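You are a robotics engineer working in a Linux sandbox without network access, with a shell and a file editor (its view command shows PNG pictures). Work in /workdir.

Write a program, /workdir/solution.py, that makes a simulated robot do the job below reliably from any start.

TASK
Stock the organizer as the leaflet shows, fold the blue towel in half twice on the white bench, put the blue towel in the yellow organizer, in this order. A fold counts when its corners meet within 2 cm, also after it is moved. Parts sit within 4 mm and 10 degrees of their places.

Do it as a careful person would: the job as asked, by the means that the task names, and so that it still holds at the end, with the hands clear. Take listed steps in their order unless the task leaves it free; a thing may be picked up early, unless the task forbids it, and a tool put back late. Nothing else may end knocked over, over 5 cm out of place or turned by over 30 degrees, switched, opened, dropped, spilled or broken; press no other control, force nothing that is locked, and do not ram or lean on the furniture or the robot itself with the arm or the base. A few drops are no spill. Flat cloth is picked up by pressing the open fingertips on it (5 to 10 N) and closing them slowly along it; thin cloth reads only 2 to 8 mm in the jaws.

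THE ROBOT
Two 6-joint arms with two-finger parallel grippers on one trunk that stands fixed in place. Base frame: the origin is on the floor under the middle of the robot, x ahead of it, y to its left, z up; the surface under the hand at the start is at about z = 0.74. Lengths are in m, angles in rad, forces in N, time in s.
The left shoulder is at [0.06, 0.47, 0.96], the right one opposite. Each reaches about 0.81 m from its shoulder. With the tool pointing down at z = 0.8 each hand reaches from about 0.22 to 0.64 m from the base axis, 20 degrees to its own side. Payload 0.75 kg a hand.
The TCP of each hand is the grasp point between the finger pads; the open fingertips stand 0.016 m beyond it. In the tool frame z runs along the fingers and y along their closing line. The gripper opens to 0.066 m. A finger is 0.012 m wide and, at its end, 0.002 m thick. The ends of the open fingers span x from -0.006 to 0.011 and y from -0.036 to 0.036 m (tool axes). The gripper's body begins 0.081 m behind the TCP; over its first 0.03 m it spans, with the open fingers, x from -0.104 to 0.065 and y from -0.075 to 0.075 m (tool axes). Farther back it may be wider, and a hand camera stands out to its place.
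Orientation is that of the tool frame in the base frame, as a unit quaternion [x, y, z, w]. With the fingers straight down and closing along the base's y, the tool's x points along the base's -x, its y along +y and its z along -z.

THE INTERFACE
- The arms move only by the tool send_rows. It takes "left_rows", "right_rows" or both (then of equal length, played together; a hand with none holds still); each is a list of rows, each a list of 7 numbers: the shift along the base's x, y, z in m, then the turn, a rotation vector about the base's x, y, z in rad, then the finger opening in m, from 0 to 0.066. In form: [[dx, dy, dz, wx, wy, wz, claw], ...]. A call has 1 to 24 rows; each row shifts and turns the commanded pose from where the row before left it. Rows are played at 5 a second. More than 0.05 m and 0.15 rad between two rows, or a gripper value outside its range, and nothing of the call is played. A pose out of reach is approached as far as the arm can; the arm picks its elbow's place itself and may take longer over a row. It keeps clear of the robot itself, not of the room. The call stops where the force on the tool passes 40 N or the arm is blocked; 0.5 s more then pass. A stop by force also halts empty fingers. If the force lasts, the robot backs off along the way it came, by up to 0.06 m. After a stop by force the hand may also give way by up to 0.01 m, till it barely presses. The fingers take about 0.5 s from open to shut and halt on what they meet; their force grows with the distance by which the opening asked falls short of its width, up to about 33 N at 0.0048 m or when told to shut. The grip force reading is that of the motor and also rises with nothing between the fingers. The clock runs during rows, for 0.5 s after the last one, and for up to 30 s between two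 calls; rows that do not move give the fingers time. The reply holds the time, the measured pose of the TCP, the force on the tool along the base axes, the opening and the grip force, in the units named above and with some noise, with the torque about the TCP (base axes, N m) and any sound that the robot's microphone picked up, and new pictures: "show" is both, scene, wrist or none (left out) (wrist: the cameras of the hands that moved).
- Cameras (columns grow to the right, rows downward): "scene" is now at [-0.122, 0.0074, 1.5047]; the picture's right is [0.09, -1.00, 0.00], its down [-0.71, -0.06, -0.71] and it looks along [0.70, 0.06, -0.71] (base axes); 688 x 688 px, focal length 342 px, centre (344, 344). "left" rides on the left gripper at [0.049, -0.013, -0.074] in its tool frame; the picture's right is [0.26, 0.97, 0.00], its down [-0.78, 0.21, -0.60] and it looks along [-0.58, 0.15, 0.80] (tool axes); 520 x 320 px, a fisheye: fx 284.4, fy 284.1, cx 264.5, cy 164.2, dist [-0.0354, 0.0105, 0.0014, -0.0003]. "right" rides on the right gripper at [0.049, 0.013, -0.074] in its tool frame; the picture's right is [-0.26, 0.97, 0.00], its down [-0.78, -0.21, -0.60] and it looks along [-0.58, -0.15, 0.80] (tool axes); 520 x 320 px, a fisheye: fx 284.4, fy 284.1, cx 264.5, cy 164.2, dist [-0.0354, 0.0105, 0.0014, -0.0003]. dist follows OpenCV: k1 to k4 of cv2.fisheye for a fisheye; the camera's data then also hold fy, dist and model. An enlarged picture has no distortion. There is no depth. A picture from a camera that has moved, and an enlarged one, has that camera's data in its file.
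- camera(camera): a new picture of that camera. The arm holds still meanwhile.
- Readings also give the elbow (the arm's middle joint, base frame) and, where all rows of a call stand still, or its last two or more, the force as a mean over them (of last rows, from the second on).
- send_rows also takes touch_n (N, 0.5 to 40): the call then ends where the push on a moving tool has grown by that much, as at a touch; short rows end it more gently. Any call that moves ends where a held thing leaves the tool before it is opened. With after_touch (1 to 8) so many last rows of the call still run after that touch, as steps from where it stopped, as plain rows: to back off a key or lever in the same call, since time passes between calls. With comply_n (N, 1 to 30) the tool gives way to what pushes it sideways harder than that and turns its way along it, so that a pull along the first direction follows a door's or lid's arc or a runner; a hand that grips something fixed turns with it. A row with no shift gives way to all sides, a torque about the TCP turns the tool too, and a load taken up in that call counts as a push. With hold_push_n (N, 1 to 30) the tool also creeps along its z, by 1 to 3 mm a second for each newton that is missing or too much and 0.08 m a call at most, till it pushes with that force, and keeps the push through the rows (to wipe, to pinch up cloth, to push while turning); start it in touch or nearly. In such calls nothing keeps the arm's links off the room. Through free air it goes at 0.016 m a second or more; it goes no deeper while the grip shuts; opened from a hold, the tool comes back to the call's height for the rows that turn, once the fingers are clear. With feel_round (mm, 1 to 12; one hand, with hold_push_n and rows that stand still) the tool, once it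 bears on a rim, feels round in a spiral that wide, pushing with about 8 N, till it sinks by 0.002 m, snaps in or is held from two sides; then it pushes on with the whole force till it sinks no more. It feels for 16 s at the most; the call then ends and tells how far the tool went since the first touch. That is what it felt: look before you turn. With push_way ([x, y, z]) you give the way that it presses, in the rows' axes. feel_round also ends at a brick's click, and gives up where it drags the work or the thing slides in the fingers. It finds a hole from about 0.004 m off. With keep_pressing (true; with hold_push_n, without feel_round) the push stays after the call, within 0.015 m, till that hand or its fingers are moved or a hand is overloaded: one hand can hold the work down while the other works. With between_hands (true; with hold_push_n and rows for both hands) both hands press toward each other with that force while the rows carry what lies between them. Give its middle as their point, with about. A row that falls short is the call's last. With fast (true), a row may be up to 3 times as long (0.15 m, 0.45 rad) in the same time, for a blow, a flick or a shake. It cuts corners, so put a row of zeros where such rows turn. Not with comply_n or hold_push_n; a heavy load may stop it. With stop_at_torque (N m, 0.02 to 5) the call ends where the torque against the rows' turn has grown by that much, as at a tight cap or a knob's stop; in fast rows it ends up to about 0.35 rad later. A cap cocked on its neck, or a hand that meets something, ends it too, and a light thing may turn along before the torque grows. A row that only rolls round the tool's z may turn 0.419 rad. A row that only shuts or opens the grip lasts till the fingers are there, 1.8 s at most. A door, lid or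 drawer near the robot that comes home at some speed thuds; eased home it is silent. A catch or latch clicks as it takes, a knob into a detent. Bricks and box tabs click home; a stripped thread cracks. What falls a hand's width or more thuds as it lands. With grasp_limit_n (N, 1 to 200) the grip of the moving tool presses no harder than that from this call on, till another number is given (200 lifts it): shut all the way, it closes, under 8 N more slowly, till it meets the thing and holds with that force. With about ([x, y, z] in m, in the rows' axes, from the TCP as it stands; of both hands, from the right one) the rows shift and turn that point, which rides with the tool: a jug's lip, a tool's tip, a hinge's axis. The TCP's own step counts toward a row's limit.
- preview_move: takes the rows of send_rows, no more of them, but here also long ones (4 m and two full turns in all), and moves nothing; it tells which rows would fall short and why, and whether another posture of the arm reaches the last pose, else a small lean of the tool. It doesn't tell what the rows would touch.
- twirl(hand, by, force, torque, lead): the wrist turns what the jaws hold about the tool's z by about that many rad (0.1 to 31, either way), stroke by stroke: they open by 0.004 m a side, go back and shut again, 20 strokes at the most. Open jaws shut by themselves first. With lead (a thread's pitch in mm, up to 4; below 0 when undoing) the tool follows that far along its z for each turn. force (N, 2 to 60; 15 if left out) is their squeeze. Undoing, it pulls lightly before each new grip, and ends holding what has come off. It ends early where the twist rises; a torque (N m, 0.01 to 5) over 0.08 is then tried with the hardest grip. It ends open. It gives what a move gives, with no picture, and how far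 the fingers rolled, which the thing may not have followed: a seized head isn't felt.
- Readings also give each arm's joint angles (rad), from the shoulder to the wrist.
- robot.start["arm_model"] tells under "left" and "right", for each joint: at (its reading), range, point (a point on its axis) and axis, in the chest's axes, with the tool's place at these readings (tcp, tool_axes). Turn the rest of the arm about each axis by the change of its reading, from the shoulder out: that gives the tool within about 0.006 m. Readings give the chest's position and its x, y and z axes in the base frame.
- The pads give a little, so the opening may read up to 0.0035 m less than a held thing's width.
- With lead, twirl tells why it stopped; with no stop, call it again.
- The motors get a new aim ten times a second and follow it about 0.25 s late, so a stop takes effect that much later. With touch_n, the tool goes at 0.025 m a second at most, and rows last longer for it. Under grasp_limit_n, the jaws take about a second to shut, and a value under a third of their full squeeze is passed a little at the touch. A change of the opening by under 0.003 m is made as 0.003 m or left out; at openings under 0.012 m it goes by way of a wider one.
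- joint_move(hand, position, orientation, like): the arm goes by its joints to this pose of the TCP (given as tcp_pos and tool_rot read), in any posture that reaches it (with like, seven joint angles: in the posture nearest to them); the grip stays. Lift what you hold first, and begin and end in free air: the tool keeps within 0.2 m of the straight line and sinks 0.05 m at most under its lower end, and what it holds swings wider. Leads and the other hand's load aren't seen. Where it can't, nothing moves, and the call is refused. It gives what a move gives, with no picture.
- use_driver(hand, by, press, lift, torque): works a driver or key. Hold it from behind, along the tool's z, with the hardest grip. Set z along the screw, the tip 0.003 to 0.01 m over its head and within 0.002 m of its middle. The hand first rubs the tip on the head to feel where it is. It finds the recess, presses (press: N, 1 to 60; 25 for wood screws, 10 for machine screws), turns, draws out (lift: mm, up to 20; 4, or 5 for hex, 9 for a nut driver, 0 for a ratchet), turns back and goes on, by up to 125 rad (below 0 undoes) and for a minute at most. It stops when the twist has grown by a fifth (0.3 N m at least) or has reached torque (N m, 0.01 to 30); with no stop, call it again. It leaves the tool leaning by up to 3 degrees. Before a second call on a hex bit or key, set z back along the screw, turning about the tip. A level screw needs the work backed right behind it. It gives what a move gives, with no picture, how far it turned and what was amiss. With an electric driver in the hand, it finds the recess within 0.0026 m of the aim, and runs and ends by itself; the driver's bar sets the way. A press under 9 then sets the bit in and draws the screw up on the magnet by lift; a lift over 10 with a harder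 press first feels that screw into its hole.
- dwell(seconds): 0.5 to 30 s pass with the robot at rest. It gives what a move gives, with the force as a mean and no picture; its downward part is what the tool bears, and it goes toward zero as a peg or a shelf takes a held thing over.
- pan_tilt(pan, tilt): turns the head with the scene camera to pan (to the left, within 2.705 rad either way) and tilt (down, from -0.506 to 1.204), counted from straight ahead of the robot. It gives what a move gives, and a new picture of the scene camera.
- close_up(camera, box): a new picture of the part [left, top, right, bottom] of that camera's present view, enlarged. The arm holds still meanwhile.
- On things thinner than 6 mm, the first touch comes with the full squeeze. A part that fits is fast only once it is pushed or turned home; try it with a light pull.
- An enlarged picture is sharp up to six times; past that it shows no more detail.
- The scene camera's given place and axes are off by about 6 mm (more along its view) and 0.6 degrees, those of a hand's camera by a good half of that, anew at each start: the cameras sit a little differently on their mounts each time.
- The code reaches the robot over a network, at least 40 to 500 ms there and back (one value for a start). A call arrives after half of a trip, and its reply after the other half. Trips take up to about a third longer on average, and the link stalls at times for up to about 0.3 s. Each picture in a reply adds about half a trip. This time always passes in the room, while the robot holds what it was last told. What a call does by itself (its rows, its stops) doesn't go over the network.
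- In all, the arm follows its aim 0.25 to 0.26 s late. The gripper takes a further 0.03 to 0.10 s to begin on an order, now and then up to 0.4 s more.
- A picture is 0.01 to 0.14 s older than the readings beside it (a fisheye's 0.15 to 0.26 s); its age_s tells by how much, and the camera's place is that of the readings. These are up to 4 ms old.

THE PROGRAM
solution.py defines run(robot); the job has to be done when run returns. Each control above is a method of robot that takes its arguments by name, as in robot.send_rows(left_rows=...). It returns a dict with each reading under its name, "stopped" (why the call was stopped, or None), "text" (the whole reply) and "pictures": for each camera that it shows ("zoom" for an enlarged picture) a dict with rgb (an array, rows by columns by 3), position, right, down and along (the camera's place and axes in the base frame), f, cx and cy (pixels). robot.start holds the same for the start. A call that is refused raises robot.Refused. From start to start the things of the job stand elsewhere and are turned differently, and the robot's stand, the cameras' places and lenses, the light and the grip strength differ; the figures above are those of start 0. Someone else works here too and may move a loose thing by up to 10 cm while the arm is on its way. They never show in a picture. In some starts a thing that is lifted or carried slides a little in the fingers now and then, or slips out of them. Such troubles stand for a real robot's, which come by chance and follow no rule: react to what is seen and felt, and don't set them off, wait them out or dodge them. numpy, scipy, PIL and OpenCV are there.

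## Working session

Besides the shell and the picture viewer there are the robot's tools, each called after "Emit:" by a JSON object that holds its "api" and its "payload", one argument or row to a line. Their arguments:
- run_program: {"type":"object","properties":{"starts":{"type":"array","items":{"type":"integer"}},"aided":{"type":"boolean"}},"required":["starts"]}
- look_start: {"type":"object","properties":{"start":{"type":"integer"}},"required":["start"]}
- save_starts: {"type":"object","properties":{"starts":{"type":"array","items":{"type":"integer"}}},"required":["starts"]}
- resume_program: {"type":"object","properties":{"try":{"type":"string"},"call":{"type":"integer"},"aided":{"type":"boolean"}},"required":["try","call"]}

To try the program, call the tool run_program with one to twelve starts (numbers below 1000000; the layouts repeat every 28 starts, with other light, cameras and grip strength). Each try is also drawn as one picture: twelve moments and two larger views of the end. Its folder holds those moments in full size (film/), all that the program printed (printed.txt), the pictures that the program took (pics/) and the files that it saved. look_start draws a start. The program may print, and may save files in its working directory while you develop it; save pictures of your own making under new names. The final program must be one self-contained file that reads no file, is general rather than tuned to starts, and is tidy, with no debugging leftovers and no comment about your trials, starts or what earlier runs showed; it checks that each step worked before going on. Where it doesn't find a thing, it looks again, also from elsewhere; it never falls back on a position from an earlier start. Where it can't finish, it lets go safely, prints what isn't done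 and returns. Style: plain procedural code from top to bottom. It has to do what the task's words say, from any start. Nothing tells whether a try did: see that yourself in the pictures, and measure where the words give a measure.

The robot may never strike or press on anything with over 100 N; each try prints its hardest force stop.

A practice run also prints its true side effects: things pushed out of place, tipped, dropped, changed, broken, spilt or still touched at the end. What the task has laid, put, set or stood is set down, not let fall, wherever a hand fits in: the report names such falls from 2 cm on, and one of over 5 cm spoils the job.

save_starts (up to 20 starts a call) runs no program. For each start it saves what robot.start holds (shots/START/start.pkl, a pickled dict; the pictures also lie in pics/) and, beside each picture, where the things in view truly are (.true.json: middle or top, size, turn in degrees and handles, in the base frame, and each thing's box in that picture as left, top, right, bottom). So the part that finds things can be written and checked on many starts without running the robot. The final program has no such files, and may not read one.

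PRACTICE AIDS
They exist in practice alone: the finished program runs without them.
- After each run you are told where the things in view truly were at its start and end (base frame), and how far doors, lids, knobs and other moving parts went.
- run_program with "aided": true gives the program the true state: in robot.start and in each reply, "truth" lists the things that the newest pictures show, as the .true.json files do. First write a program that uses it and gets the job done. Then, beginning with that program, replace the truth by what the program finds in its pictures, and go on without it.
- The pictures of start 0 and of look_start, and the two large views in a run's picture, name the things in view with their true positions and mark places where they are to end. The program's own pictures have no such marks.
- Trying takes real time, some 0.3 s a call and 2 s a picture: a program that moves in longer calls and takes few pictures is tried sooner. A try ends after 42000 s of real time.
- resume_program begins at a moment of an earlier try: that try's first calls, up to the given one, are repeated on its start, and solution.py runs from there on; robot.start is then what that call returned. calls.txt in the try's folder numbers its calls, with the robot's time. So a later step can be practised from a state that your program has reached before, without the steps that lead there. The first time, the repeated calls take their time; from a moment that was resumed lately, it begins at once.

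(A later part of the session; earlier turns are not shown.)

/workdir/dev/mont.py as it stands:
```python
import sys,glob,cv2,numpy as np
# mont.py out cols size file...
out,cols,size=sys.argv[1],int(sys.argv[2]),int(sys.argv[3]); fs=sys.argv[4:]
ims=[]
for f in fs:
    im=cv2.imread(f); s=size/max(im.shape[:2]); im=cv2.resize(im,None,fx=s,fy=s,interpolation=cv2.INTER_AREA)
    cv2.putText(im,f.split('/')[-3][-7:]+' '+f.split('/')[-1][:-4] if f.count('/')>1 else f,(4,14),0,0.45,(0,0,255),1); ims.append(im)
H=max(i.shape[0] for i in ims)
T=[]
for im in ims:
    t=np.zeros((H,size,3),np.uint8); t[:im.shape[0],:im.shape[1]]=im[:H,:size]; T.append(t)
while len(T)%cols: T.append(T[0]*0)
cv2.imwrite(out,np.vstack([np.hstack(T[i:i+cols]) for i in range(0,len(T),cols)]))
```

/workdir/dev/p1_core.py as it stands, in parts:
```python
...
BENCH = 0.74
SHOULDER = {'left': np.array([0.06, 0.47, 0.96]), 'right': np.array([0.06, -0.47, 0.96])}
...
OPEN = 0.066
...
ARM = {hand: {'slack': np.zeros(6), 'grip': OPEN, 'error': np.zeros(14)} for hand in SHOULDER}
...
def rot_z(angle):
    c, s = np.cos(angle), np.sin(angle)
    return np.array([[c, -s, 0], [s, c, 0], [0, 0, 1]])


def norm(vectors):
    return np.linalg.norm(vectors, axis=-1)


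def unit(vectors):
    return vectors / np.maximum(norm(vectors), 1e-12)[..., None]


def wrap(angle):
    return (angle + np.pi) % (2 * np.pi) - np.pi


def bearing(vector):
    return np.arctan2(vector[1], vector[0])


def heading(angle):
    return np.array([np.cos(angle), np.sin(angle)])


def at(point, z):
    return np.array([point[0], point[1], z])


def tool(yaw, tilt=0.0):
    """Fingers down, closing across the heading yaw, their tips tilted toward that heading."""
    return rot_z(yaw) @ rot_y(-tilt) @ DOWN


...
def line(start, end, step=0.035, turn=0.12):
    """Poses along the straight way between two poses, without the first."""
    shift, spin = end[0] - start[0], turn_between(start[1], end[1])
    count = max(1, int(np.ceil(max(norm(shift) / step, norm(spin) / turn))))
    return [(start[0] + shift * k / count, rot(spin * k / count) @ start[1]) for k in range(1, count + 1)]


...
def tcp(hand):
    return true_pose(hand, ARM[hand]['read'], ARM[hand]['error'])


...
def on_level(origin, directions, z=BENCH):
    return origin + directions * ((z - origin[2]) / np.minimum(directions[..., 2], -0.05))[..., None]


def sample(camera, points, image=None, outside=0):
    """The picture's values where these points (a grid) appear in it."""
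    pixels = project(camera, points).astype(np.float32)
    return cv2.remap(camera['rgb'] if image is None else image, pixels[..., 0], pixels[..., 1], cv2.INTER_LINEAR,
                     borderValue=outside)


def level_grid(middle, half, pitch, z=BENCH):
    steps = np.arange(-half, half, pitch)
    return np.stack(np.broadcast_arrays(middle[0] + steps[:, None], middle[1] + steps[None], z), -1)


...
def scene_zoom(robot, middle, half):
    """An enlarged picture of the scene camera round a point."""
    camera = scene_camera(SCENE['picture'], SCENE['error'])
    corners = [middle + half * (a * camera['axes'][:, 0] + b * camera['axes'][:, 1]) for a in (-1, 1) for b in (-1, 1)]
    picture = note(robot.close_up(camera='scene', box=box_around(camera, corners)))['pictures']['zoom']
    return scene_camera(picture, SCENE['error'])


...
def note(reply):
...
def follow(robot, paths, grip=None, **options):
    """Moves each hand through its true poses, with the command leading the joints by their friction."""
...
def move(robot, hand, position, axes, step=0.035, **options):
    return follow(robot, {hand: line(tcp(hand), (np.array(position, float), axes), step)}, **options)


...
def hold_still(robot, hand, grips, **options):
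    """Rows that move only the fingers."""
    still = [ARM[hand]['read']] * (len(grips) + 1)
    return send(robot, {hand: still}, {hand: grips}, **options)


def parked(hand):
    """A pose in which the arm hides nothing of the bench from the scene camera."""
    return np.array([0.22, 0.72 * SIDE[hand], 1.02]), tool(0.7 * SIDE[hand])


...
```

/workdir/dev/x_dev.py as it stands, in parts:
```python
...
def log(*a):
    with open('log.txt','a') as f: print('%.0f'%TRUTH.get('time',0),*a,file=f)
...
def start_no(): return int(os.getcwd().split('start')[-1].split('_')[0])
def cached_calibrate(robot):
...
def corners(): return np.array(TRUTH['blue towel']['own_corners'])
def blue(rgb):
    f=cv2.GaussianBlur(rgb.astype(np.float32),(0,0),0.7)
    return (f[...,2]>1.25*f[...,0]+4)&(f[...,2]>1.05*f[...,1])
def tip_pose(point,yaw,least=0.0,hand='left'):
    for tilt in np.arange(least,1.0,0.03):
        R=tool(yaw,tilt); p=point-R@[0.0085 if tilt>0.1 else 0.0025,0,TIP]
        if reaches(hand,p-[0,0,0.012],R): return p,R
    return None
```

Emit:
{"api": "run_program", "payload": {
  "starts": [0,1,2,3,4,6,7,8],
  "aided": true
}}

```text
start 0: the program ran to its end; ended at 149 s after 69 calls; force stops 0; side effects: none; picture: runs/010_start0/film.png
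truly, at the start (base frame, m): yellow organizer middle [0.462, 0.026, 0.755], turned -81.0 degrees; brass pipe nipple middle [0.318, -0.196, 0.759], turned -177.0 degrees; brass pipe nipple middle [0.632, -0.241, 0.765], turned 127.0 degrees; brass pipe nipple middle [0.553, -0.187, 0.772], turned 106.0 degrees; brass pipe nipple middle [0.576, -0.286, 0.778], turned -31.0 degrees; brass pipe nipple middle [0.661, -0.173, 0.784], turned -54.0 degrees; brass pipe nipple middle [0.438, -0.279, 0.791], turned -87.0 degrees; black pipe nipple middle [0.552, -0.35, 0.759], turned -84.0 degrees; black pipe nipple middle [0.343, -0.355, 0.765], turned -179.0 degrees; black pipe nipple middle [0.451, -0.177, 0.772], turned -65.0 degrees; black pipe nipple middle [0.296, -0.277, 0.778], turned 66.0 degrees; black pipe nipple middle [0.35, -0.257, 0.784], turned 119.0 degrees; black pipe nipple middle [0.504, -0.215, 0.791], turned 176.0 degrees; blue towel middle [0.475, 0.37, 0.755], its own corners [[0.439, 0.372, 0.741], [0.402, 0.289, 0.764], [0.508, 0.244, 0.741], [0.585, 0.468, 0.741]], 36% lying open; white bench top [0.595, 0.215, 0.74], turned -90.0 degrees; yellow organizer top [0.516, 0.034, 0.744], turned -81.0 degrees
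truly, at the end (base frame, m): yellow organizer middle [0.462, 0.026, 0.755], turned -81.0 degrees; brass pipe nipple middle [0.318, -0.196, 0.759], turned -177.0 degrees; brass pipe nipple middle [0.632, -0.241, 0.765], turned 127.0 degrees; brass pipe nipple middle [0.553, -0.187, 0.772], turned 106.0 degrees; brass pipe nipple middle [0.576, -0.286, 0.778], turned -31.0 degrees; brass pipe nipple middle [0.661, -0.173, 0.784], turned -54.0 degrees; brass pipe nipple middle [0.438, -0.279, 0.791], turned -87.0 degrees; black pipe nipple middle [0.552, -0.35, 0.759], turned -84.0 degrees; black pipe nipple middle [0.343, -0.355, 0.765], turned -179.0 degrees; black pipe nipple middle [0.451, -0.177, 0.772], turned -65.0 degrees; black pipe nipple middle [0.296, -0.277, 0.778], turned 66.0 degrees; black pipe nipple middle [0.35, -0.257, 0.784], turned 119.0 degrees; black pipe nipple middle [0.504, -0.215, 0.791], turned 176.0 degrees; blue towel middle [0.484, 0.37, 0.754], its own corners [[0.439, 0.374, 0.741], [0.401, 0.29, 0.763], [0.51, 0.24, 0.741], [0.601, 0.459, 0.741]], 39% lying open; white bench top [0.595, 0.215, 0.74], turned -90.0 degrees; yellow organizer top [0.516, 0.034, 0.744], turned -81.0 degrees

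start 1: the program ran to its end; ended at 156 s after 69 calls; force stops 0; side effects: none; picture: runs/010_start1/film.png
truly, at the start (base frame, m): yellow organizer middle [0.446, -0.05, 0.755], turned -85.0 degrees; brass pipe nipple middle [0.336, -0.472, 0.759], turned 51.0 degrees; brass pipe nipple middle [0.516, -0.472, 0.765], turned -138.0 degrees; brass pipe nipple middle [0.331, -0.346, 0.772], turned -148.0 degrees; brass pipe nipple middle [0.554, -0.382, 0.778], turned -109.0 degrees; brass pipe nipple middle [0.467, -0.331, 0.784], turned -79.0 degrees; brass pipe nipple middle [0.523, -0.337, 0.791], turned -104.0 degrees; black pipe nipple middle [0.323, -0.417, 0.759], turned 140.0 degrees; black pipe nipple middle [0.461, -0.405, 0.765], turned -107.0 degrees; black pipe nipple middle [0.614, -0.409, 0.772], turned -130.0 degrees; black pipe nipple middle [0.602, -0.286, 0.778], turned -171.0 degrees; black pipe nipple middle [0.404, -0.255, 0.784], turned 164.0 degrees; black pipe nipple middle [0.399, -0.379, 0.791], turned -154.0 degrees; blue towel middle [0.504, 0.28, 0.757], its own corners [[0.467, 0.289, 0.741], [0.41, 0.219, 0.771], [0.48, 0.223, 0.769], [0.613, 0.371, 0.741]], 29% lying open; white bench top [0.595, 0.115, 0.74], turned -90.0 degrees; yellow organizer top [0.501, -0.045, 0.744], turned -85.0 degrees
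truly, at the end (base frame, m): yellow organizer middle [0.446, -0.05, 0.755], turned -85.0 degrees; brass pipe nipple middle [0.336, -0.472, 0.759], turned 51.0 degrees; brass pipe nipple middle [0.516, -0.472, 0.765], turned -138.0 degrees; brass pipe nipple middle [0.331, -0.346, 0.772], turned -148.0 degrees; brass pipe nipple middle [0.554, -0.382, 0.778], turned -109.0 degrees; brass pipe nipple middle [0.467, -0.331, 0.784], turned -79.0 degrees; brass pipe nipple middle [0.523, -0.337, 0.791], turned -104.0 degrees; black pipe nipple middle [0.323, -0.417, 0.759], turned 140.0 degrees; black pipe nipple middle [0.461, -0.405, 0.765], turned -107.0 degrees; black pipe nipple middle [0.614, -0.409, 0.772], turned -130.0 degrees; black pipe nipple middle [0.602, -0.286, 0.778], turned -171.0 degrees; black pipe nipple middle [0.404, -0.255, 0.784], turned 164.0 degrees; black pipe nipple middle [0.399, -0.379, 0.791], turned -154.0 degrees; blue towel middle [0.519, 0.283, 0.755], its own corners [[0.466, 0.29, 0.741], [0.41, 0.219, 0.771], [0.546, 0.146, 0.741], [0.664, 0.386, 0.741]], 43% lying open; white bench top [0.595, 0.115, 0.74], turned -90.0 degrees; yellow organizer top [0.501, -0.045, 0.744], turned -85.0 degrees

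start 2: the program ran to its end; ended at 155 s after 69 calls; force stops 0; side effects: none; picture: runs/010_start2/film.png
truly, at the start (base frame, m): yellow organizer middle [0.496, -0.048, 0.755], turned -92.0 degrees; brass pipe nipple middle [0.428, -0.571, 0.759], turned -101.0 degrees; brass pipe nipple middle [0.574, -0.489, 0.765], turned -70.0 degrees; brass pipe nipple middle [0.501, -0.33, 0.772], turned 42.0 degrees; brass pipe nipple middle [0.412, -0.303, 0.778], turned -93.0 degrees; brass pipe nipple middle [0.498, -0.497, 0.784], turned -75.0 degrees; brass pipe nipple middle [0.469, -0.414, 0.791], turned -71.0 degrees; black pipe nipple middle [0.575, -0.31, 0.759], turned -9.0 degrees; black pipe nipple middle [0.295, -0.163, 0.765], turned -162.0 degrees; black pipe nipple middle [0.402, -0.382, 0.772], turned 151.0 degrees; black pipe nipple middle [0.494, -0.55, 0.778], turned 115.0 degrees; black pipe nipple middle [0.408, -0.444, 0.784], turned 148.0 degrees; black pipe nipple middle [0.682, -0.489, 0.791], turned -122.0 degrees; blue towel middle [0.528, 0.185, 0.757], its own corners [[0.49, 0.174, 0.741], [0.49, 0.097, 0.776], [0.531, 0.08, 0.779], [0.66, 0.287, 0.741]], 37% lying open; white bench top [0.595, 0.015, 0.74], turned -90.0 degrees; yellow organizer top [0.551, -0.05, 0.744], turned -92.0 degrees
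truly, at the end (base frame, m): yellow organizer middle [0.496, -0.048, 0.755], turned -92.0 degrees; brass pipe nipple middle [0.428, -0.571, 0.759], turned -101.0 degrees; brass pipe nipple middle [0.574, -0.489, 0.765], turned -70.0 degrees; brass pipe nipple middle [0.501, -0.33, 0.772], turned 42.0 degrees; brass pipe nipple middle [0.412, -0.303, 0.778], turned -93.0 degrees; brass pipe nipple middle [0.498, -0.497, 0.784], turned -75.0 degrees; brass pipe nipple middle [0.469, -0.414, 0.791], turned -71.0 degrees; black pipe nipple middle [0.575, -0.31, 0.759], turned -9.0 degrees; black pipe nipple middle [0.295, -0.163, 0.765], turned -162.0 degrees; black pipe nipple middle [0.402, -0.382, 0.772], turned 151.0 degrees; black pipe nipple middle [0.494, -0.55, 0.778], turned 115.0 degrees; black pipe nipple middle [0.408, -0.444, 0.784], turned 148.0 degrees; black pipe nipple middle [0.682, -0.489, 0.791], turned -122.0 degrees; blue towel middle [0.541, 0.19, 0.755], its own corners [[0.489, 0.175, 0.741], [0.486, 0.098, 0.775], [0.552, 0.079, 0.772], [0.694, 0.297, 0.741]], 42% lying open; white bench top [0.595, 0.015, 0.74], turned -90.0 degrees; yellow organizer top [0.551, -0.05, 0.744], turned -92.0 degrees

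start 3: the program ran to its end; ended at 127 s after 69 calls; force stops 0; side effects: none; picture: runs/010_start3/film.png
truly, at the start (base frame, m): yellow organizer middle [0.454, 0.026, 0.755], turned -97.0 degrees; brass pipe nipple middle [0.612, -0.342, 0.759], turned -51.0 degrees; brass pipe nipple middle [0.526, -0.206, 0.765], turned -89.0 degrees; brass pipe nipple middle [0.437, -0.463, 0.772], turned 41.0 degrees; brass pipe nipple middle [0.469, -0.266, 0.778], turned -14.0 degrees; brass pipe nipple middle [0.562, -0.349, 0.784], turned -77.0 degrees; brass pipe nipple middle [0.322, -0.283, 0.791], turned -83.0 degrees; black pipe nipple middle [0.282, -0.424, 0.759], turned -104.0 degrees; black pipe nipple middle [0.622, -0.466, 0.765], turned -30.0 degrees; black pipe nipple middle [0.497, -0.489, 0.772], turned 43.0 degrees; black pipe nipple middle [0.578, -0.289, 0.778], turned 92.0 degrees; black pipe nipple middle [0.479, -0.374, 0.784], turned -3.0 degrees; black pipe nipple middle [0.708, -0.415, 0.791], turned 74.0 degrees; blue towel middle [0.442, 0.368, 0.759], its own corners [[0.412, 0.346, 0.741], [0.407, 0.279, 0.771], [0.415, 0.29, 0.766], [0.477, 0.482, 0.741]], 27% lying open; white bench top [0.595, 0.115, 0.74], turned -90.0 degrees; yellow organizer top [0.508, 0.019, 0.744], turned -97.0 degrees
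truly, at the end (base frame, m): yellow organizer middle [0.454, 0.026, 0.755], turned -97.0 degrees; brass pipe nipple middle [0.612, -0.342, 0.759], turned -51.0 degrees; brass pipe nipple middle [0.526, -0.206, 0.765], turned -89.0 degrees; brass pipe nipple middle [0.437, -0.463, 0.772], turned 41.0 degrees; brass pipe nipple middle [0.469, -0.266, 0.778], turned -14.0 degrees; brass pipe nipple middle [0.562, -0.349, 0.784], turned -77.0 degrees; brass pipe nipple middle [0.322, -0.283, 0.791], turned -83.0 degrees; black pipe nipple middle [0.282, -0.424, 0.759], turned -104.0 degrees; black pipe nipple middle [0.622, -0.466, 0.765], turned -30.0 degrees; black pipe nipple middle [0.497, -0.489, 0.772], turned 43.0 degrees; black pipe nipple middle [0.578, -0.289, 0.778], turned 92.0 degrees; black pipe nipple middle [0.479, -0.374, 0.784], turned -3.0 degrees; black pipe nipple middle [0.708, -0.415, 0.791], turned 74.0 degrees; blue towel middle [0.447, 0.377, 0.757], its own corners [[0.412, 0.346, 0.741], [0.409, 0.277, 0.772], [0.429, 0.305, 0.758], [0.49, 0.517, 0.741]], 31% lying open; white bench top [0.595, 0.115, 0.74], turned -90.0 degrees; yellow organizer top [0.508, 0.019, 0.744], turned -97.0 degrees

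start 4: the program ran to its end; ended at 163 s after 69 calls; force stops 0; side effects: none; picture: runs/010_start4/film.png
truly, at the start (base frame, m): yellow organizer middle [0.461, -0.116, 0.755], turned -77.0 degrees; brass pipe nipple middle [0.355, -0.426, 0.759], turned -150.0 degrees; brass pipe nipple middle [0.473, -0.485, 0.765], turned -69.0 degrees; brass pipe nipple middle [0.483, -0.543, 0.772], turned 27.0 degrees; brass pipe nipple middle [0.467, -0.326, 0.778], turned -135.0 degrees; brass pipe nipple middle [0.417, -0.4, 0.784], turned -84.0 degrees; brass pipe nipple middle [0.46, -0.404, 0.791], turned -114.0 degrees; black pipe nipple middle [0.606, -0.369, 0.759], turned -52.0 degrees; black pipe nipple middle [0.307, -0.377, 0.765], turned 61.0 degrees; black pipe nipple middle [0.297, -0.431, 0.772], turned -125.0 degrees; black pipe nipple middle [0.533, -0.572, 0.778], turned -158.0 degrees; black pipe nipple middle [0.301, -0.547, 0.784], turned -127.0 degrees; black pipe nipple middle [0.285, -0.485, 0.791], turned -60.0 degrees; blue towel middle [0.546, 0.248, 0.757], its own corners [[0.511, 0.255, 0.741], [0.455, 0.204, 0.759], [0.48, 0.204, 0.758], [0.665, 0.303, 0.741]], 30% lying open; white bench top [0.595, 0.015, 0.74], turned -90.0 degrees; yellow organizer top [0.515, -0.103, 0.744], turned -77.0 degrees
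truly, at the end (base frame, m): yellow organizer middle [0.461, -0.116, 0.755], turned -77.0 degrees; brass pipe nipple middle [0.355, -0.426, 0.759], turned -150.0 degrees; brass pipe nipple middle [0.473, -0.485, 0.765], turned -69.0 degrees; brass pipe nipple middle [0.483, -0.543, 0.772], turned 27.0 degrees; brass pipe nipple middle [0.467, -0.326, 0.778], turned -135.0 degrees; brass pipe nipple middle [0.417, -0.4, 0.784], turned -84.0 degrees; brass pipe nipple middle [0.46, -0.404, 0.791], turned -114.0 degrees; black pipe nipple middle [0.606, -0.369, 0.759], turned -52.0 degrees; black pipe nipple middle [0.307, -0.377, 0.765], turned 61.0 degrees; black pipe nipple middle [0.297, -0.431, 0.772], turned -125.0 degrees; black pipe nipple middle [0.533, -0.572, 0.778], turned -158.0 degrees; black pipe nipple middle [0.301, -0.547, 0.784], turned -127.0 degrees; black pipe nipple middle [0.285, -0.485, 0.791], turned -60.0 degrees; blue towel middle [0.557, 0.247, 0.755], its own corners [[0.51, 0.256, 0.741], [0.455, 0.205, 0.759], [0.493, 0.212, 0.77], [0.699, 0.296, 0.758]], 34% lying open; white bench top [0.595, 0.015, 0.74], turned -90.0 degrees; yellow organizer top [0.515, -0.103, 0.744], turned -77.0 degrees

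start 6: the program ran to its end; ended at 165 s after 69 calls; force stops 0; side effects: none; picture: runs/010_start6/film.png
truly, at the start (base frame, m): yellow organizer middle [0.545, 0.011, 0.755], turned 4.0 degrees; brass pipe nipple middle [0.48, -0.306, 0.759], turned -107.0 degrees; brass pipe nipple middle [0.571, -0.476, 0.765], turned 33.0 degrees; brass pipe nipple middle [0.42, -0.244, 0.772], turned 158.0 degrees; brass pipe nipple middle [0.664, -0.391, 0.778], turned -115.0 degrees; brass pipe nipple middle [0.544, -0.302, 0.784], turned -59.0 degrees; brass pipe nipple middle [0.573, -0.247, 0.791], turned -77.0 degrees; black pipe nipple middle [0.694, -0.209, 0.759], turned 169.0 degrees; black pipe nipple middle [0.39, -0.454, 0.765], turned 31.0 degrees; black pipe nipple middle [0.612, -0.393, 0.772], turned -93.0 degrees; black pipe nipple middle [0.657, -0.459, 0.778], turned -100.0 degrees; black pipe nipple middle [0.497, -0.37, 0.784], turned 50.0 degrees; black pipe nipple middle [0.487, -0.462, 0.791], turned -159.0 degrees; blue towel middle [0.6, 0.361, 0.758], its own corners [[0.577, 0.347, 0.741], [0.552, 0.28, 0.76], [0.653, 0.236, 0.741], [0.686, 0.464, 0.741]], 31% lying open; white bench top [0.695, 0.115, 0.74], turned -90.0 degrees; yellow organizer top [0.541, 0.066, 0.744], turned 4.0 degrees
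truly, at the end (base frame, m): yellow organizer middle [0.545, 0.011, 0.755], turned 4.0 degrees; brass pipe nipple middle [0.48, -0.306, 0.759], turned -107.0 degrees; brass pipe nipple middle [0.571, -0.476, 0.765], turned 33.0 degrees; brass pipe nipple middle [0.42, -0.244, 0.772], turned 158.0 degrees; brass pipe nipple middle [0.664, -0.391, 0.778], turned -115.0 degrees; brass pipe nipple middle [0.544, -0.302, 0.784], turned -59.0 degrees; brass pipe nipple middle [0.573, -0.247, 0.791], turned -77.0 degrees; black pipe nipple middle [0.694, -0.209, 0.759], turned 169.0 degrees; black pipe nipple middle [0.39, -0.454, 0.765], turned 31.0 degrees; black pipe nipple middle [0.612, -0.393, 0.772], turned -93.0 degrees; black pipe nipple middle [0.657, -0.459, 0.778], turned -100.0 degrees; black pipe nipple middle [0.497, -0.37, 0.784], turned 50.0 degrees; black pipe nipple middle [0.487, -0.462, 0.791], turned -159.0 degrees; blue towel middle [0.607, 0.367, 0.755], its own corners [[0.577, 0.348, 0.741], [0.552, 0.281, 0.759], [0.65, 0.234, 0.741], [0.694, 0.5, 0.741]], 39% lying open; white bench top [0.695, 0.115, 0.74], turned -90.0 degrees; yellow organizer top [0.541, 0.066, 0.744], turned 4.0 degrees

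start 7: the program ran to its end; ended at 139 s after 69 calls; force stops 0; side effects: none; picture: runs/010_start7/film.png
truly, at the start (base frame, m): yellow organizer middle [0.514, 0.013, 0.755], turned -59.0 degrees; brass pipe nipple middle [0.39, -0.431, 0.759], turned -79.0 degrees; brass pipe nipple middle [0.627, -0.418, 0.765], turned -92.0 degrees; brass pipe nipple middle [0.658, -0.353, 0.772], turned 11.0 degrees; brass pipe nipple middle [0.317, -0.402, 0.778], turned -113.0 degrees; brass pipe nipple middle [0.546, -0.348, 0.784], turned -71.0 degrees; brass pipe nipple middle [0.603, -0.295, 0.791], turned -93.0 degrees; black pipe nipple middle [0.33, -0.281, 0.759], turned -46.0 degrees; black pipe nipple middle [0.455, -0.307, 0.765], turned 80.0 degrees; black pipe nipple middle [0.506, -0.253, 0.772], turned -53.0 degrees; black pipe nipple middle [0.413, -0.247, 0.778], turned 46.0 degrees; black pipe nipple middle [0.685, -0.255, 0.784], turned 71.0 degrees; black pipe nipple middle [0.376, -0.366, 0.791], turned -1.0 degrees; blue towel middle [0.542, 0.415, 0.759], its own corners [[0.508, 0.411, 0.741], [0.472, 0.345, 0.779], [0.486, 0.354, 0.769], [0.66, 0.499, 0.741]], 28% lying open; white bench top [0.645, 0.165, 0.74], turned -90.0 degrees; yellow organizer top [0.561, 0.041, 0.744], turned -59.0 degrees
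truly, at the end (base frame, m): yellow organizer middle [0.514, 0.013, 0.755], turned -59.0 degrees; brass pipe nipple middle [0.39, -0.431, 0.759], turned -79.0 degrees; brass pipe nipple middle [0.627, -0.418, 0.765], turned -92.0 degrees; brass pipe nipple middle [0.658, -0.353, 0.772], turned 11.0 degrees; brass pipe nipple middle [0.317, -0.402, 0.778], turned -113.0 degrees; brass pipe nipple middle [0.546, -0.348, 0.784], turned -71.0 degrees; brass pipe nipple middle [0.603, -0.295, 0.791], turned -93.0 degrees; black pipe nipple middle [0.33, -0.281, 0.759], turned -46.0 degrees; black pipe nipple middle [0.455, -0.307, 0.765], turned 80.0 degrees; black pipe nipple middle [0.506, -0.253, 0.772], turned -53.0 degrees; black pipe nipple middle [0.413, -0.247, 0.778], turned 46.0 degrees; black pipe nipple middle [0.685, -0.255, 0.784], turned 71.0 degrees; black pipe nipple middle [0.376, -0.366, 0.791], turned -1.0 degrees; blue towel middle [0.561, 0.418, 0.756], its own corners [[0.508, 0.411, 0.741], [0.464, 0.352, 0.774], [0.521, 0.358, 0.756], [0.708, 0.524, 0.744]], 37% lying open; white bench top [0.645, 0.165, 0.74], turned -90.0 degrees; yellow organizer top [0.561, 0.041, 0.744], turned -59.0 degrees

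start 8: the program ran to its end; ended at 142 s after 69 calls; force stops 0; side effects: none; picture: runs/010_start8/film.png
truly, at the start (base frame, m): yellow organizer middle [0.463, 0.069, 0.755], turned -90.0 degrees; brass pipe nipple middle [0.351, -0.344, 0.759], turned -5.0 degrees; brass pipe nipple middle [0.392, -0.268, 0.765], turned 15.0 degrees; brass pipe nipple middle [0.575, -0.324, 0.772], turned -14.0 degrees; brass pipe nipple middle [0.585, -0.185, 0.778], turned -59.0 degrees; brass pipe nipple middle [0.66, -0.266, 0.784], turned -92.0 degrees; brass pipe nipple middle [0.402, -0.135, 0.791], turned -70.0 degrees; black pipe nipple middle [0.542, -0.383, 0.759], turned -26.0 degrees; black pipe nipple middle [0.44, -0.207, 0.765], turned 59.0 degrees; black pipe nipple middle [0.319, -0.215, 0.772], turned -148.0 degrees; black pipe nipple middle [0.31, -0.29, 0.778], turned -125.0 degrees; black pipe nipple middle [0.387, -0.215, 0.784], turned 111.0 degrees; black pipe nipple middle [0.578, -0.233, 0.791], turned -139.0 degrees; blue towel middle [0.55, 0.379, 0.755], its own corners [[0.518, 0.353, 0.741], [0.513, 0.286, 0.771], [0.61, 0.261, 0.741], [0.599, 0.508, 0.741]], 34% lying open; white bench top [0.595, 0.215, 0.74], turned -90.0 degrees; yellow organizer top [0.518, 0.069, 0.744], turned -90.0 degrees
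truly, at the end (base frame, m): yellow organizer middle [0.463, 0.069, 0.755], turned -90.0 degrees; brass pipe nipple middle [0.351, -0.344, 0.759], turned -5.0 degrees; brass pipe nipple middle [0.392, -0.268, 0.765], turned 15.0 degrees; brass pipe nipple middle [0.575, -0.324, 0.772], turned -14.0 degrees; brass pipe nipple middle [0.585, -0.185, 0.778], turned -59.0 degrees; brass pipe nipple middle [0.66, -0.266, 0.784], turned -92.0 degrees; brass pipe nipple middle [0.402, -0.135, 0.791], turned -70.0 degrees; black pipe nipple middle [0.542, -0.383, 0.759], turned -26.0 degrees; black pipe nipple middle [0.44, -0.207, 0.765], turned 59.0 degrees; black pipe nipple middle [0.319, -0.215, 0.772], turned -148.0 degrees; black pipe nipple middle [0.31, -0.29, 0.778], turned -125.0 degrees; black pipe nipple middle [0.387, -0.215, 0.784], turned 111.0 degrees; black pipe nipple middle [0.578, -0.233, 0.791], turned -139.0 degrees; blue towel middle [0.555, 0.387, 0.754], its own corners [[0.518, 0.353, 0.741], [0.512, 0.286, 0.771], [0.619, 0.264, 0.741], [0.621, 0.535, 0.741]], 39% lying open; white bench top [0.595, 0.215, 0.74], turned -90.0 degrees; yellow organizer top [0.518, 0.069, 0.744], turned -90.0 degrees
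```

```bash
cd /workdir; ls runs | tail -8; for d in runs/010*; do echo $d; grep -v "^[0-9]* cal\|^ " $d/log.txt | cut -c1-150; done | head -120
```

```text
010_start0
010_start1
010_start2
010_start3
010_start4
010_start6
010_start7
010_start8
runs/010_start0
52 both35 corner [0.585 0.468 0.741] in [-0.2957 -0.9553] area 830
57  above [ 0.5391 -1.2017 16.5182] [ 4.  -0.5  3.3] tilt 0.0
58  near [0.8037 0.0381 2.0825] [ 1.8 -0.3  4.5]
60  pressed [3.069  0.9194 0.4056] [ 6.8 -0.9 16.4]
63  shut [4.8794 1.1029 0.3523] [2.1 0.2 2.6] 0.0037
64  LIFT both35 0.0 26.5 [0.605 0.454 0.741]
72 both20 corner [0.604 0.455 0.741] in [-0.5699 -0.8217] area 1010
77  above [-1.8476  1.0603 20.814 ] [ 1.9 -0.8  3.6] tilt 0.0
79  near [ 0.2132 -0.315   2.5113] [-15.8   2.2   4.2]
80  pressed [ 2.6244 -1.1337  0.7943] [-4.6  1.1 13.4]
90  shut [ 4.9272 -2.6782  0.5663] [ 4.1  0.7 12.9] 0.0013
92  LIFT both20 0.0 25.7 [0.605 0.454 0.741]
99 strad corner [0.605 0.454 0.741] in [-0.6094 -0.7929] area 1033
104  above [-1.25   -0.4981 20.3404] [ 2.8 -0.7  4.4] tilt 0.0
106  near [0.3758 0.7058 1.2344] [-16.3   0.7   5.2]
107  pressed [1.6172 0.7263 0.6581] [12.4 -2.  15.2]
116  shut [3.3546 1.5409 0.5095] [ 5.2  0.5 11.4] 0.0065
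118  LIFT strad 0.0025 33.1 [0.588 0.453 0.771]
126 hold35 corner [0.588 0.454 0.741] in [-0.0106 -0.9999] area 1475
130  above [-4.3     0.28   17.1755] [ 3.5 -0.4  4.2] tilt 0.0
132  near [0.2815 2.3066 2.362 ] [-15.9   0.7   3.8]
135  pressed [3.9855 2.6112 0.5452] [-14.7   2.4  11.7]
140  shut [7.098  2.5984 0.3947] [-12.1   0.2  10.5] 0.0097
141  LIFT hold35 0.0097 24.4 [0.59  0.453 0.766]
runs/010_start1
52 both20 corner [0.613 0.371 0.741] in [-0.5667 -0.8239] area 459
57  above [-0.257   3.1287 22.5827] [ 3.3 -0.8  4.7] tilt 0.0
58  near [0.499  0.4    3.7104] [0.5 0.1 3.9]
60  pressed [ 2.8766 -1.2372 -0.9885] [-17.3   5.3  11.9]
69  shut [ 5.657  -3.37   -0.9018] [-9.   2.8 10.6] 0.0019
71  LIFT both20 0.0 26.2 [0.619 0.371 0.741]
79 strad corner [0.619 0.371 0.741] in [-0.5734 -0.8193] area 401
84  above [-1.2235 -2.0256 18.6604] [-19.5   4.7   3.4] tilt 0.0
86  near [ 0.1548 -1.367  -2.5081] [ 8.6 -2.   9.8]
87  pressed [ 0.2531 -1.2686 -2.6092] [15.5 -4.5 11.4]
90  shut [ 0.0735  1.1351 -2.513 ] [ 0.5 -1.   1. ] 0.0125
91  LIFT strad 0.0011 33.3 [0.616 0.357 0.79 ]
104 hold35 corner [0.621 0.391 0.741] in [-0.2783 -0.9605] area 474
109  above [-3.9732 -1.97   17.9664] [ 3.1 -2.   4.2] tilt 0.0
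111  near [2.4411 0.3376 3.4626] [ 5.  -1.   2.8]
114  pressed [ 6.2295 -0.2204 -1.0358] [-14.3   2.3  10.9]
119  shut [ 7.0256 -0.3308 -1.24  ] [-16.2   3.5  10.5] 0.0
121  LIFT hold35 0.0 25.4 [0.647 0.391 0.741]
130 both35 corner [0.647 0.391 0.741] in [-0.5146 -0.8575] area 382
134  above [-0.6467 -0.5731 20.1893] [ 2.9 -0.5  4.2] tilt 0.0
136  near [-1.0931 -1.7776 -0.8966] [-19.9   3.5   7.1]
137  pressed [ 4.9138 -1.9579 -0.8091] [-24.    3.1   7.7]
146  shut [ 6.4242 -1.1787 -1.1101] [ 1.7 -0.7  8.5] 0.0
147  LIFT both35 0.0 8.8 [0.664 0.386 0.741]
runs/010_start2
52 strad corner [0.66  0.287 0.741] in [-0.829  -0.5593] area 463
57  above [-1.2944 -0.7757 24.0702] [ 7.1 -2.9  4.4] tilt 14.0
58  near [ 1.1332 -1.2339 -0.9012] [-26.5  10.8   4.3]
59  pressed [ 1.4419 -1.0351 -0.9932] [ 4.8 -3.4  1.4]
63  shut [4.1232 1.2078 2.7005] [-10.4   5.1   1.5] 0.0
65  LIFT strad 0.0 24.4 [0.664 0.292 0.741]
73 hold35 corner [0.664 0.292 0.741] in [-0.8053 -0.5929] area 392
78  above [ 2.201  -1.6166 22.5486] [ 4.9 -1.2  4.3] tilt 12.0
79  near [-1.2228 -0.6424 -0.1603] [ 20.9 -10.4   7.6]
82  pressed [ 1.6066 -0.2617  0.4559] [-7.   1.7 12.1]
87  shut [ 5.2256  1.0278 -0.1562] [ 6.7 -4.3 12.9] 0.0015
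89  LIFT hold35 0.0015 31.4 [0.645 0.29  0.747]
97 both35 corner [0.672 0.295 0.741] in [-0.7541 -0.6568] area 490
102  above [-3.4145  3.1001 18.0077] [ 7.3 -4.2  4.3] tilt 19.0
104  near [-0.9097  1.7165  3.336 ] [-25.2  10.9   5.3]
105  pressed [ 3.1984 -1.0497  0.5894] [-24.2  10.7  10.1]
108  shut [ 5.345  -2.066   0.5182] [-21.2  10.2   7.2] 0.0017
110  LIFT both35 0.0017 23.6 [0.647 0.295 0.744]
118 both20 corner [0.685 0.297 0.741] in [-0.8061 -0.5918] area 443
124  above [-0.0324 -2.741  23.8996] [-25.9  12.6   3.1] tilt 24.0
125  near [-0.1885  0.8115  0.7002] [-13.    4.9   6.5]
126  pressed [ 4.5262 -1.0442  0.6747] [-24.1  10.7  10.2]
145  shut [ 6.8743 -1.8013  0.5043] [-12.9   6.5   6.9] 0.0015
147  LIFT both20 0.0 24.3 [0.694 0.297 0.741]
runs/010_start3
48 hold35 corner [0.477 0.482 0.741] in [ 0.5938 -0.8046] area 1351
52  above [-1.2657 -1.4625 22.0411] [2.8 1.  4.7] tilt 0.0
53  near [-0.4607 -0.1679  2.0726] [ 1.9 -0.6  4.9]
56  pressed [0.8449 0.0573 0.2446] [-4.9 -0.9 13.2]
64  shut [2.7472 0.7508 0.2515] [-3.9 -0.9 12.8] 0.0047
66  LIFT hold35 0.0019 30.5 [0.485 0.482 0.791]
73 both35 corner [0.472 0.51  0.741] in [ 0.4235 -0.9059] area 1069
77  above [-1.7897  1.9047 21.4053] [ 2.1 -0.7  4.3] tilt 0.0
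78  near [ 1.4984 -0.5076  0.9294] [-9.4  0.2  5.3]
80  pressed [ 3.5029 -0.3013  0.2103] [-12.4   0.3  19. ]
83  shut [8.6182 0.3179 0.0406] [-2.   0.6  1.8] 0.0037
84  LIFT both35 0.0 24.2 [0.482 0.516 0.741]
92 both20 corner [0.482 0.516 0.741] in [ 0.3597 -0.9331] area 1035
96  above [-3.1308  0.7276 21.5837] [ 3.  -0.2  4.2] tilt 0.0
97  near [1.4757 0.7301 1.6732] [-11.1  -0.2   5.3]
98  pressed [3.668  0.7292 0.5756] [ 7.4  2.1 21.2]
100  shut [ 3.3655 -0.1888  0.3447] [-3.1  0.   2.5] 0.0118
102  LIFT both20 0.0 24.8 [0.491 0.526 0.741]
109 strad corner [0.491 0.526 0.741] in [ 0.3188 -0.9478] area 792
113  above [ 0.3472 -2.2344 21.5916] [ 3.5 -0.2  4.9] tilt 0.0
114  near [0.2466 0.6956 0.6904] [ 2.7 -0.6  5.6]
115  pressed [1.2482 1.1027 0.4841] [ 1.1  1.3 17.9]
119  shut [4.0482 0.1139 0.3778] [ 1.6  0.4 13.5] 0.002
120  LIFT strad 0.002 31.0 [0.483 0.513 0.776]
runs/010_start4
54 both35 corner [0.665 0.303 0.741] in [-0.8565 -0.5161] area 1491
60  above [-0.4459  1.3195 21.9008] [ 8.6 -3.3  3. ] tilt 7.0
61  near [-0.7363 -0.4887  0.6178] [-27.2   9.    4.6]
62  pressed [ 2.4549 -1.3027 -0.596 ] [17.4 -6.6 12. ]
67  shut [ 4.0568 -1.1101 -0.5003] [-9.3  4.2 10.3] 0.0017
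69  LIFT both35 0.0016 33.0 [0.673 0.294 0.741]
77 both20 corner [0.674 0.288 0.741] in [-0.9856 -0.1692] area 1446
83  above [ 1.4659 -2.1664 23.6799] [-9.9  2.3  3.9] tilt 12.0
84  near [-1.2274  1.2393 -0.3815] [ 1.6 -0.6  5.7]
85  pressed [ 4.9817 -0.596  -0.1068] [-28.1   8.8   8.4]
100  shut [ 6.9785 -1.4064 -0.6159] [ 7.1 -3.1  7.7] 0.0018
102  LIFT both20 0.0 25.4 [0.685 0.281 0.741]
111 strad corner [0.686 0.274 0.741] in [-0.9756 -0.2196] area 1515
116  above [-2.1165 -1.0103 21.3883] [ 8.  -2.5  4.3] tilt 17.0
118  near [-0.5036 -0.9304  2.6006] [-11.5   3.4   3.5]
119  pressed [ 0.8978 -1.2393 -0.0026] [-25.9   8.7   8.3]
124  shut [ 4.7167 -0.0622 -0.2104] [ 8.6 -4.2  5.5] 0.0098
125  LIFT strad 0.0096 33.1 [0.68  0.285 0.793]
134 hold35 corner [0.703 0.282 0.755] in [-0.9933 -0.1152] area 1240
```

```bash
cd /workdir; cat > dev/s1.py <<'E'
import glob,re,collections
R=collections.defaultdict(list)
for d in sorted(glob.glob('runs/010*')):
    L=open(d+'/log.txt').read().split('\n')
    for i,l in enumerate(L):
        if 'LIFT' in l:
            w=l.split(); sh=L[i-1]; pr=L[i-2]
            f=lambda s:re.findall(r'\[([^\]]*)\]',s)[1].split()[2]
            R[w[2]].append(f"s{d[-1]} dt{int(sh.split()[0])-int(pr.split()[0])} F{f(pr)}>{f(sh)} w{sh.split()[-1]}>{w[3]} z{w[-1][:-1] or w[-2]}")
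for k in R: print(k); print('  '+'\n  '.join(R[k]))
E
python3 dev/s1.py; sed -n 30,48p runs/010_start0/calls.txt | cut -c1-220; python3 dev/mont.py view/a.png 4 400 $(ls runs/010_start0/pics/*left.png | tail -8) $(ls runs/010_start3/pics/*left.png | tail -8)
```

```text
both35
  s0 dt3 F16.4>2.6 w0.0037>0.0 z0.741
  s1 dt9 F7.7>8.5 w0.0>0.0 z0.741
  s2 dt3 F10.1>7.2 w0.0017>0.0017 z0.744
  s3 dt3 F19.>1.8 w0.0037>0.0 z0.741
  s4 dt5 F12.>10.3 w0.0017>0.0016 z0.741
  s6 dt9 F10.1>7.3 w0.0>0.0 z0.741
  s7 dt8 F10.1>8.6 w0.0>0.0 z0.741
  s8 dt4 F13.5>11.3 w0.0>0.0 z0.741
both20
  s0 dt10 F13.4>12.9 w0.0013>0.0 z0.741
  s1 dt9 F11.9>10.6 w0.0019>0.0 z0.741
  s2 dt19 F10.2>6.9 w0.0015>0.0 z0.741
  s3 dt2 F21.2>2.5 w0.0118>0.0 z0.741
  s4 dt15 F8.4>7.7 w0.0018>0.0 z0.741
  s6 dt14 F8.3>6.5 w0.0017>0.0 z0.741
  s7 dt3 F10.1>8.4 w0.0>0.0 z0.741
  s8 dt3 F14.>0.9 w0.0039>0.0 z0.741
strad
  s0 dt9 F15.2>11.4 w0.0065>0.0025 z0.771
  s1 dt3 F11.4>1. w0.0125>0.0011 z0.79
  s2 dt4 F1.4>1.5 w0.0>0.0 z0.741
  s3 dt4 F17.9>13.5 w0.002>0.002 z0.776
  s4 dt5 F8.3>5.5 w0.0098>0.0096 z0.793
  s6 dt5 F7.4>7.3 w0.0021>0.0021 z0.771
  s7 dt3 F4.3>6.3 w0.0018>0.0018 z0.791
  s8 dt8 F9.>11.1 w0.0062>0.0018 z0.77
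hold35
  s0 dt5 F11.7>10.5 w0.0097>0.0097 z0.766
  s1 dt5 F10.9>10.5 w0.0>0.0 z0.741
  s2 dt5 F12.1>12.9 w0.0015>0.0015 z0.747
  s3 dt8 F13.2>12.8 w0.0047>0.0019 z0.791
  s4 dt8 F12.1>10.9 w0.0046>0.0023 z0.789
  s6 dt5 F11.9>11.4 w0.0017>0.0017 z0.741
  s7 dt9 F11.4>12.2 w0.0>0.0 z0.741
  s8 dt8 F11.7>10.9 w0.0021>0.0018 z0.78
30 59.6 s send_rows
31 62.8 s send_rows
32 64.5 s send_rows
33 66.3 s send_rows
34 67.7 s send_rows
35 69.5 s send_rows
36 72.4 s send_rows
37 72.7 s close_up
38 75.9 s send_rows
39 77.3 s send_rows
40 78.7 s send_rows
41 80.1 s send_rows
42 89.5 s send_rows
43 91.7 s send_rows
44 93.3 s send_rows
45 94.7 s send_rows
46 96.4 s send_rows
47 99.4 s send_rows
48 99.7 s close_up
```

View /workdir/view/a.png

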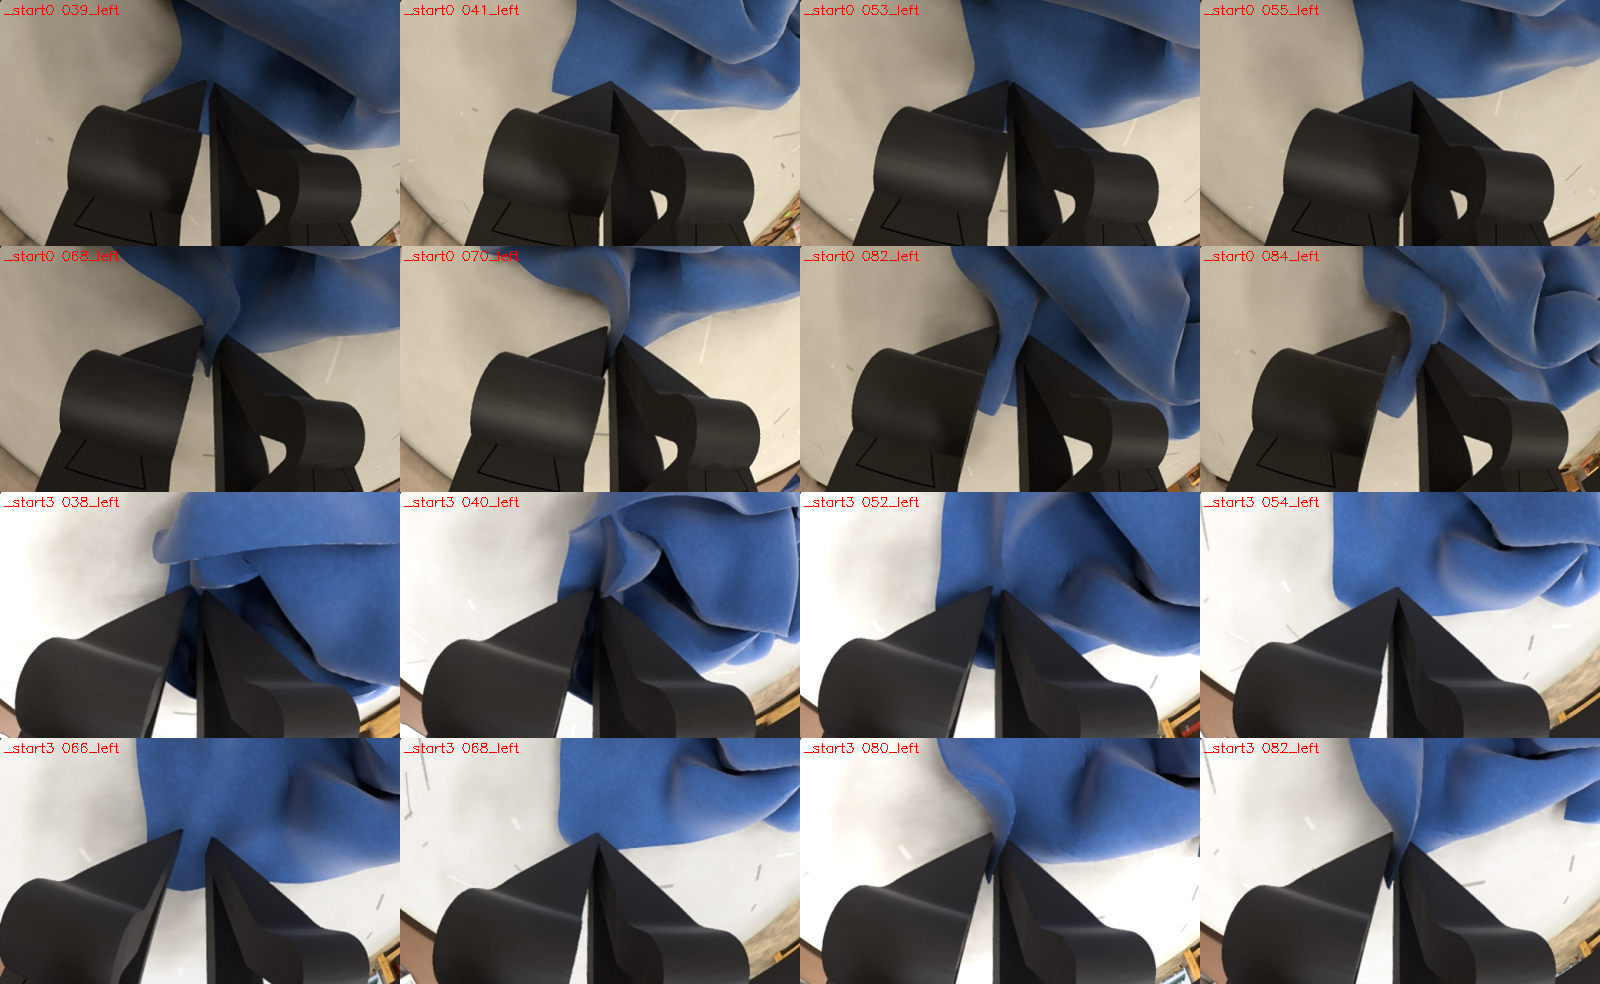

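```bash
cd /workdir
cat >> dev/x_dev.py <<'E'
_send=send
def send(robot,commands,grips,**o):
    r=_send(robot,commands,grips,**o)
    if r['stopped']: log('  STOP',r['stopped'])
    return r
SHOT=[0]
def top(robot,tag,mid=(0.52,0.46),park=True):
    if park:
        p,R=tcp('left')
        if p[2]<0.86: move(robot,'left',at(p,0.87),R)
        move(robot,'left',*parked('left'),step=0.048)
    cam=scene_zoom(robot,at(mid,0.75),0.33)
    g=level_grid(mid,0.34,0.001,0.743); im=sample(cam,g)[::-1,::-1,::-1].copy()
    for k,p in enumerate(corners()):
        q=on_level(cam['pos'],unit(p-cam['pos']),0.743); u=(int((mid[1]+0.34-q[1])*1e3),int((mid[0]+0.34-q[0])*1e3))
        cv2.circle(im,u,3,(0,0,255),1); cv2.putText(im,'%d:%d'%(k,(p[2]-0.74)*1e3),(u[0]+5,u[1]),0,0.6,(0,0,255),1)
    cv2.putText(im,'s%d %s %.2f'%(start_no(),tag,TRUTH['blue towel']['lies_open']),(5,30),0,0.9,(0,128,0),2)
    cv2.imwrite('top%02d.png'%SHOT[0],im); pickle.dump((cam,TRUTH['blue towel']),open('top%02d.pkl'%SHOT[0],'wb')); SHOT[0]+=1
    log('TOP',tag,TRUTH['blue towel']['lies_open'],corners().ravel())
    return cam
def inward_at(cam,c):
    g=level_grid(c,0.04,0.001,c[2]); m=blue(sample(cam,g))&(norm(g-c)<0.03)
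    return (unit((g[m].mean(0)-c)[:2]),m.mean()*0.08**2/(np.pi*0.03**2)) if m.sum()>20 else (None,0)
def pinch(robot,P,yaw,op=OPEN,z=0.002,force=7,either=True):
    h='left'; az=bearing(P[:2]-SHOULDER[h][:2])
    if either and abs(wrap(yaw-az))>np.pi/2: yaw=wrap(yaw+np.pi)
    T=tip_pose(at(P[:2]-0.003*heading(az),BENCH+z),yaw)
    if T is None: log('unreach',P); return None
    p,R=T
    follow(robot,{h:line(tcp(h),(at(p,0.84),R),0.045)},grip=op)
    follow(robot,{h:line(tcp(h),(p+[0,0,0.008],R),0.03)+line((p+[0,0,0.008],R),(p-[0,0,0.004],R),0.006)})
    hold_still(robot,h,[op]*3+list(np.linspace(op,0,6)[1:])+[0],hold_push_n=force)
    ARM[h]['slack'][1]=1
    a=(tcp(h)[0]-p)*1e3; w=ARM[h]['width']
    move(robot,h,p+[0,0,0.012],R,step=0.008)
    log(' pinch',P,'off',a,'w',w,ARM[h]['width'])
    return R if ARM[h]['width']>0.0008 else None
def through(robot,poses,step=0.03,**o):
    path=[]; a=tcp('left')
    for b in poses: path+=line(a,b,step); a=b
    return follow(robot,{'left':path},**o)
def release(robot):
    hold_still(robot,'left',[0.03]); p,R=tcp('left'); move(robot,'left',at(p,0.87),R)
E
cat > dev/e2.py <<'E'

def run(robot):
    cached_calibrate(robot); h='left'; s=start_no()
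    mode={0:'hangy',1:'hangx',2:'low',3:'mid',4:'hangy',7:'fling'}[s]
    cam=top(robot,'start',park=False); k=3
    X=TRUTH['blue towel']['centre'][0]; X=max(X-0.03,0.47); yl=TRUTH['yellow organizer']['centre'][1]+0.2; yr=yl+0.47
    for it in range(3):
        c=corners()[k]; inw,fr=inward_at(cam,c)
        R=None
        for t in range(2):
            R=pinch(robot,c[:2]+inw*(0.025+0.005*t),bearing(-inw))
            if R is not None: break
            release(robot); cam=top(robot,'miss'); c=corners()[k]; inw,fr=inward_at(cam,c)
        if R is None: break
        sg=1 if it%2==0 else -1; a,b=(yl+0.03,yr) if sg>0 else (yr-0.03,yl)
        if mode in('low','mid'):
            z=0.768 if mode=='low' else 0.85
            p=tcp(h)[0]; e=np.array([X,b,z]); Re=rot_z(np.clip(wrap(bearing(e-p)-bearing(-inw)),-0.8,0.8))@tool(bearing(-R[:,0]))
            through(robot,[(at(p,z),R),(e,Re),(at(e,0.768),Re)])
        else:
            Rh=tool(np.pi/2 if mode=='hangx' else 0)
            through(robot,[(np.array([X,a,1.0]),Rh),(np.array([X,a,1.19]),Rh@np.eye(3))],0.04)
            hold_still(robot,h,[0]*3)
            cam=scene_zoom(robot,np.array([X,a,0.97]),0.27); cv2.imwrite('hang%d.png'%it,cam['rgb'][...,::-1]); log('hang',corners().ravel(),ARM[h]['width'])
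            if mode=='fling':
                move(robot,h,np.array([X,(a+b)/2,1.17]),Rh)
                d=-sg
                r=note(robot.send_rows(left_rows=[[0,0.1*d,0,0,0,0,0],[0,0.12*d,0,0,0,0,0],[0,0,0,0,0,0,0],[0,-0.12*d,-0.08,0,0,0,0],[0,-0.11*d,-0.1,0,0,0,0],[0,-0.1*d,-0.1,0,0,0,0],[0,-0.07*d,-0.07,0,0,0,0]],fast=True))
                through(robot,[(np.array([X,b,0.768]),Rh)])
            else:
                through(robot,[(np.array([X,a+sg*0.05,1.12]),Rh),(np.array([X,b-sg*0.04,0.79]),Rh),(np.array([X,b,0.768]),Rh)])
        log(' laid',ARM[h]['width']); release(robot); cam=top(robot,mode)
        k={3:1,1:3,0:2,2:0}[k]
        if inward_at(cam,corners()[k])[1]>0.6: k={3:1,1:3,0:2,2:0}[k]
E
cat dev/p1_core.py dev/x_dev.py dev/e2.py > solution.py
```

```text
(no output)
```

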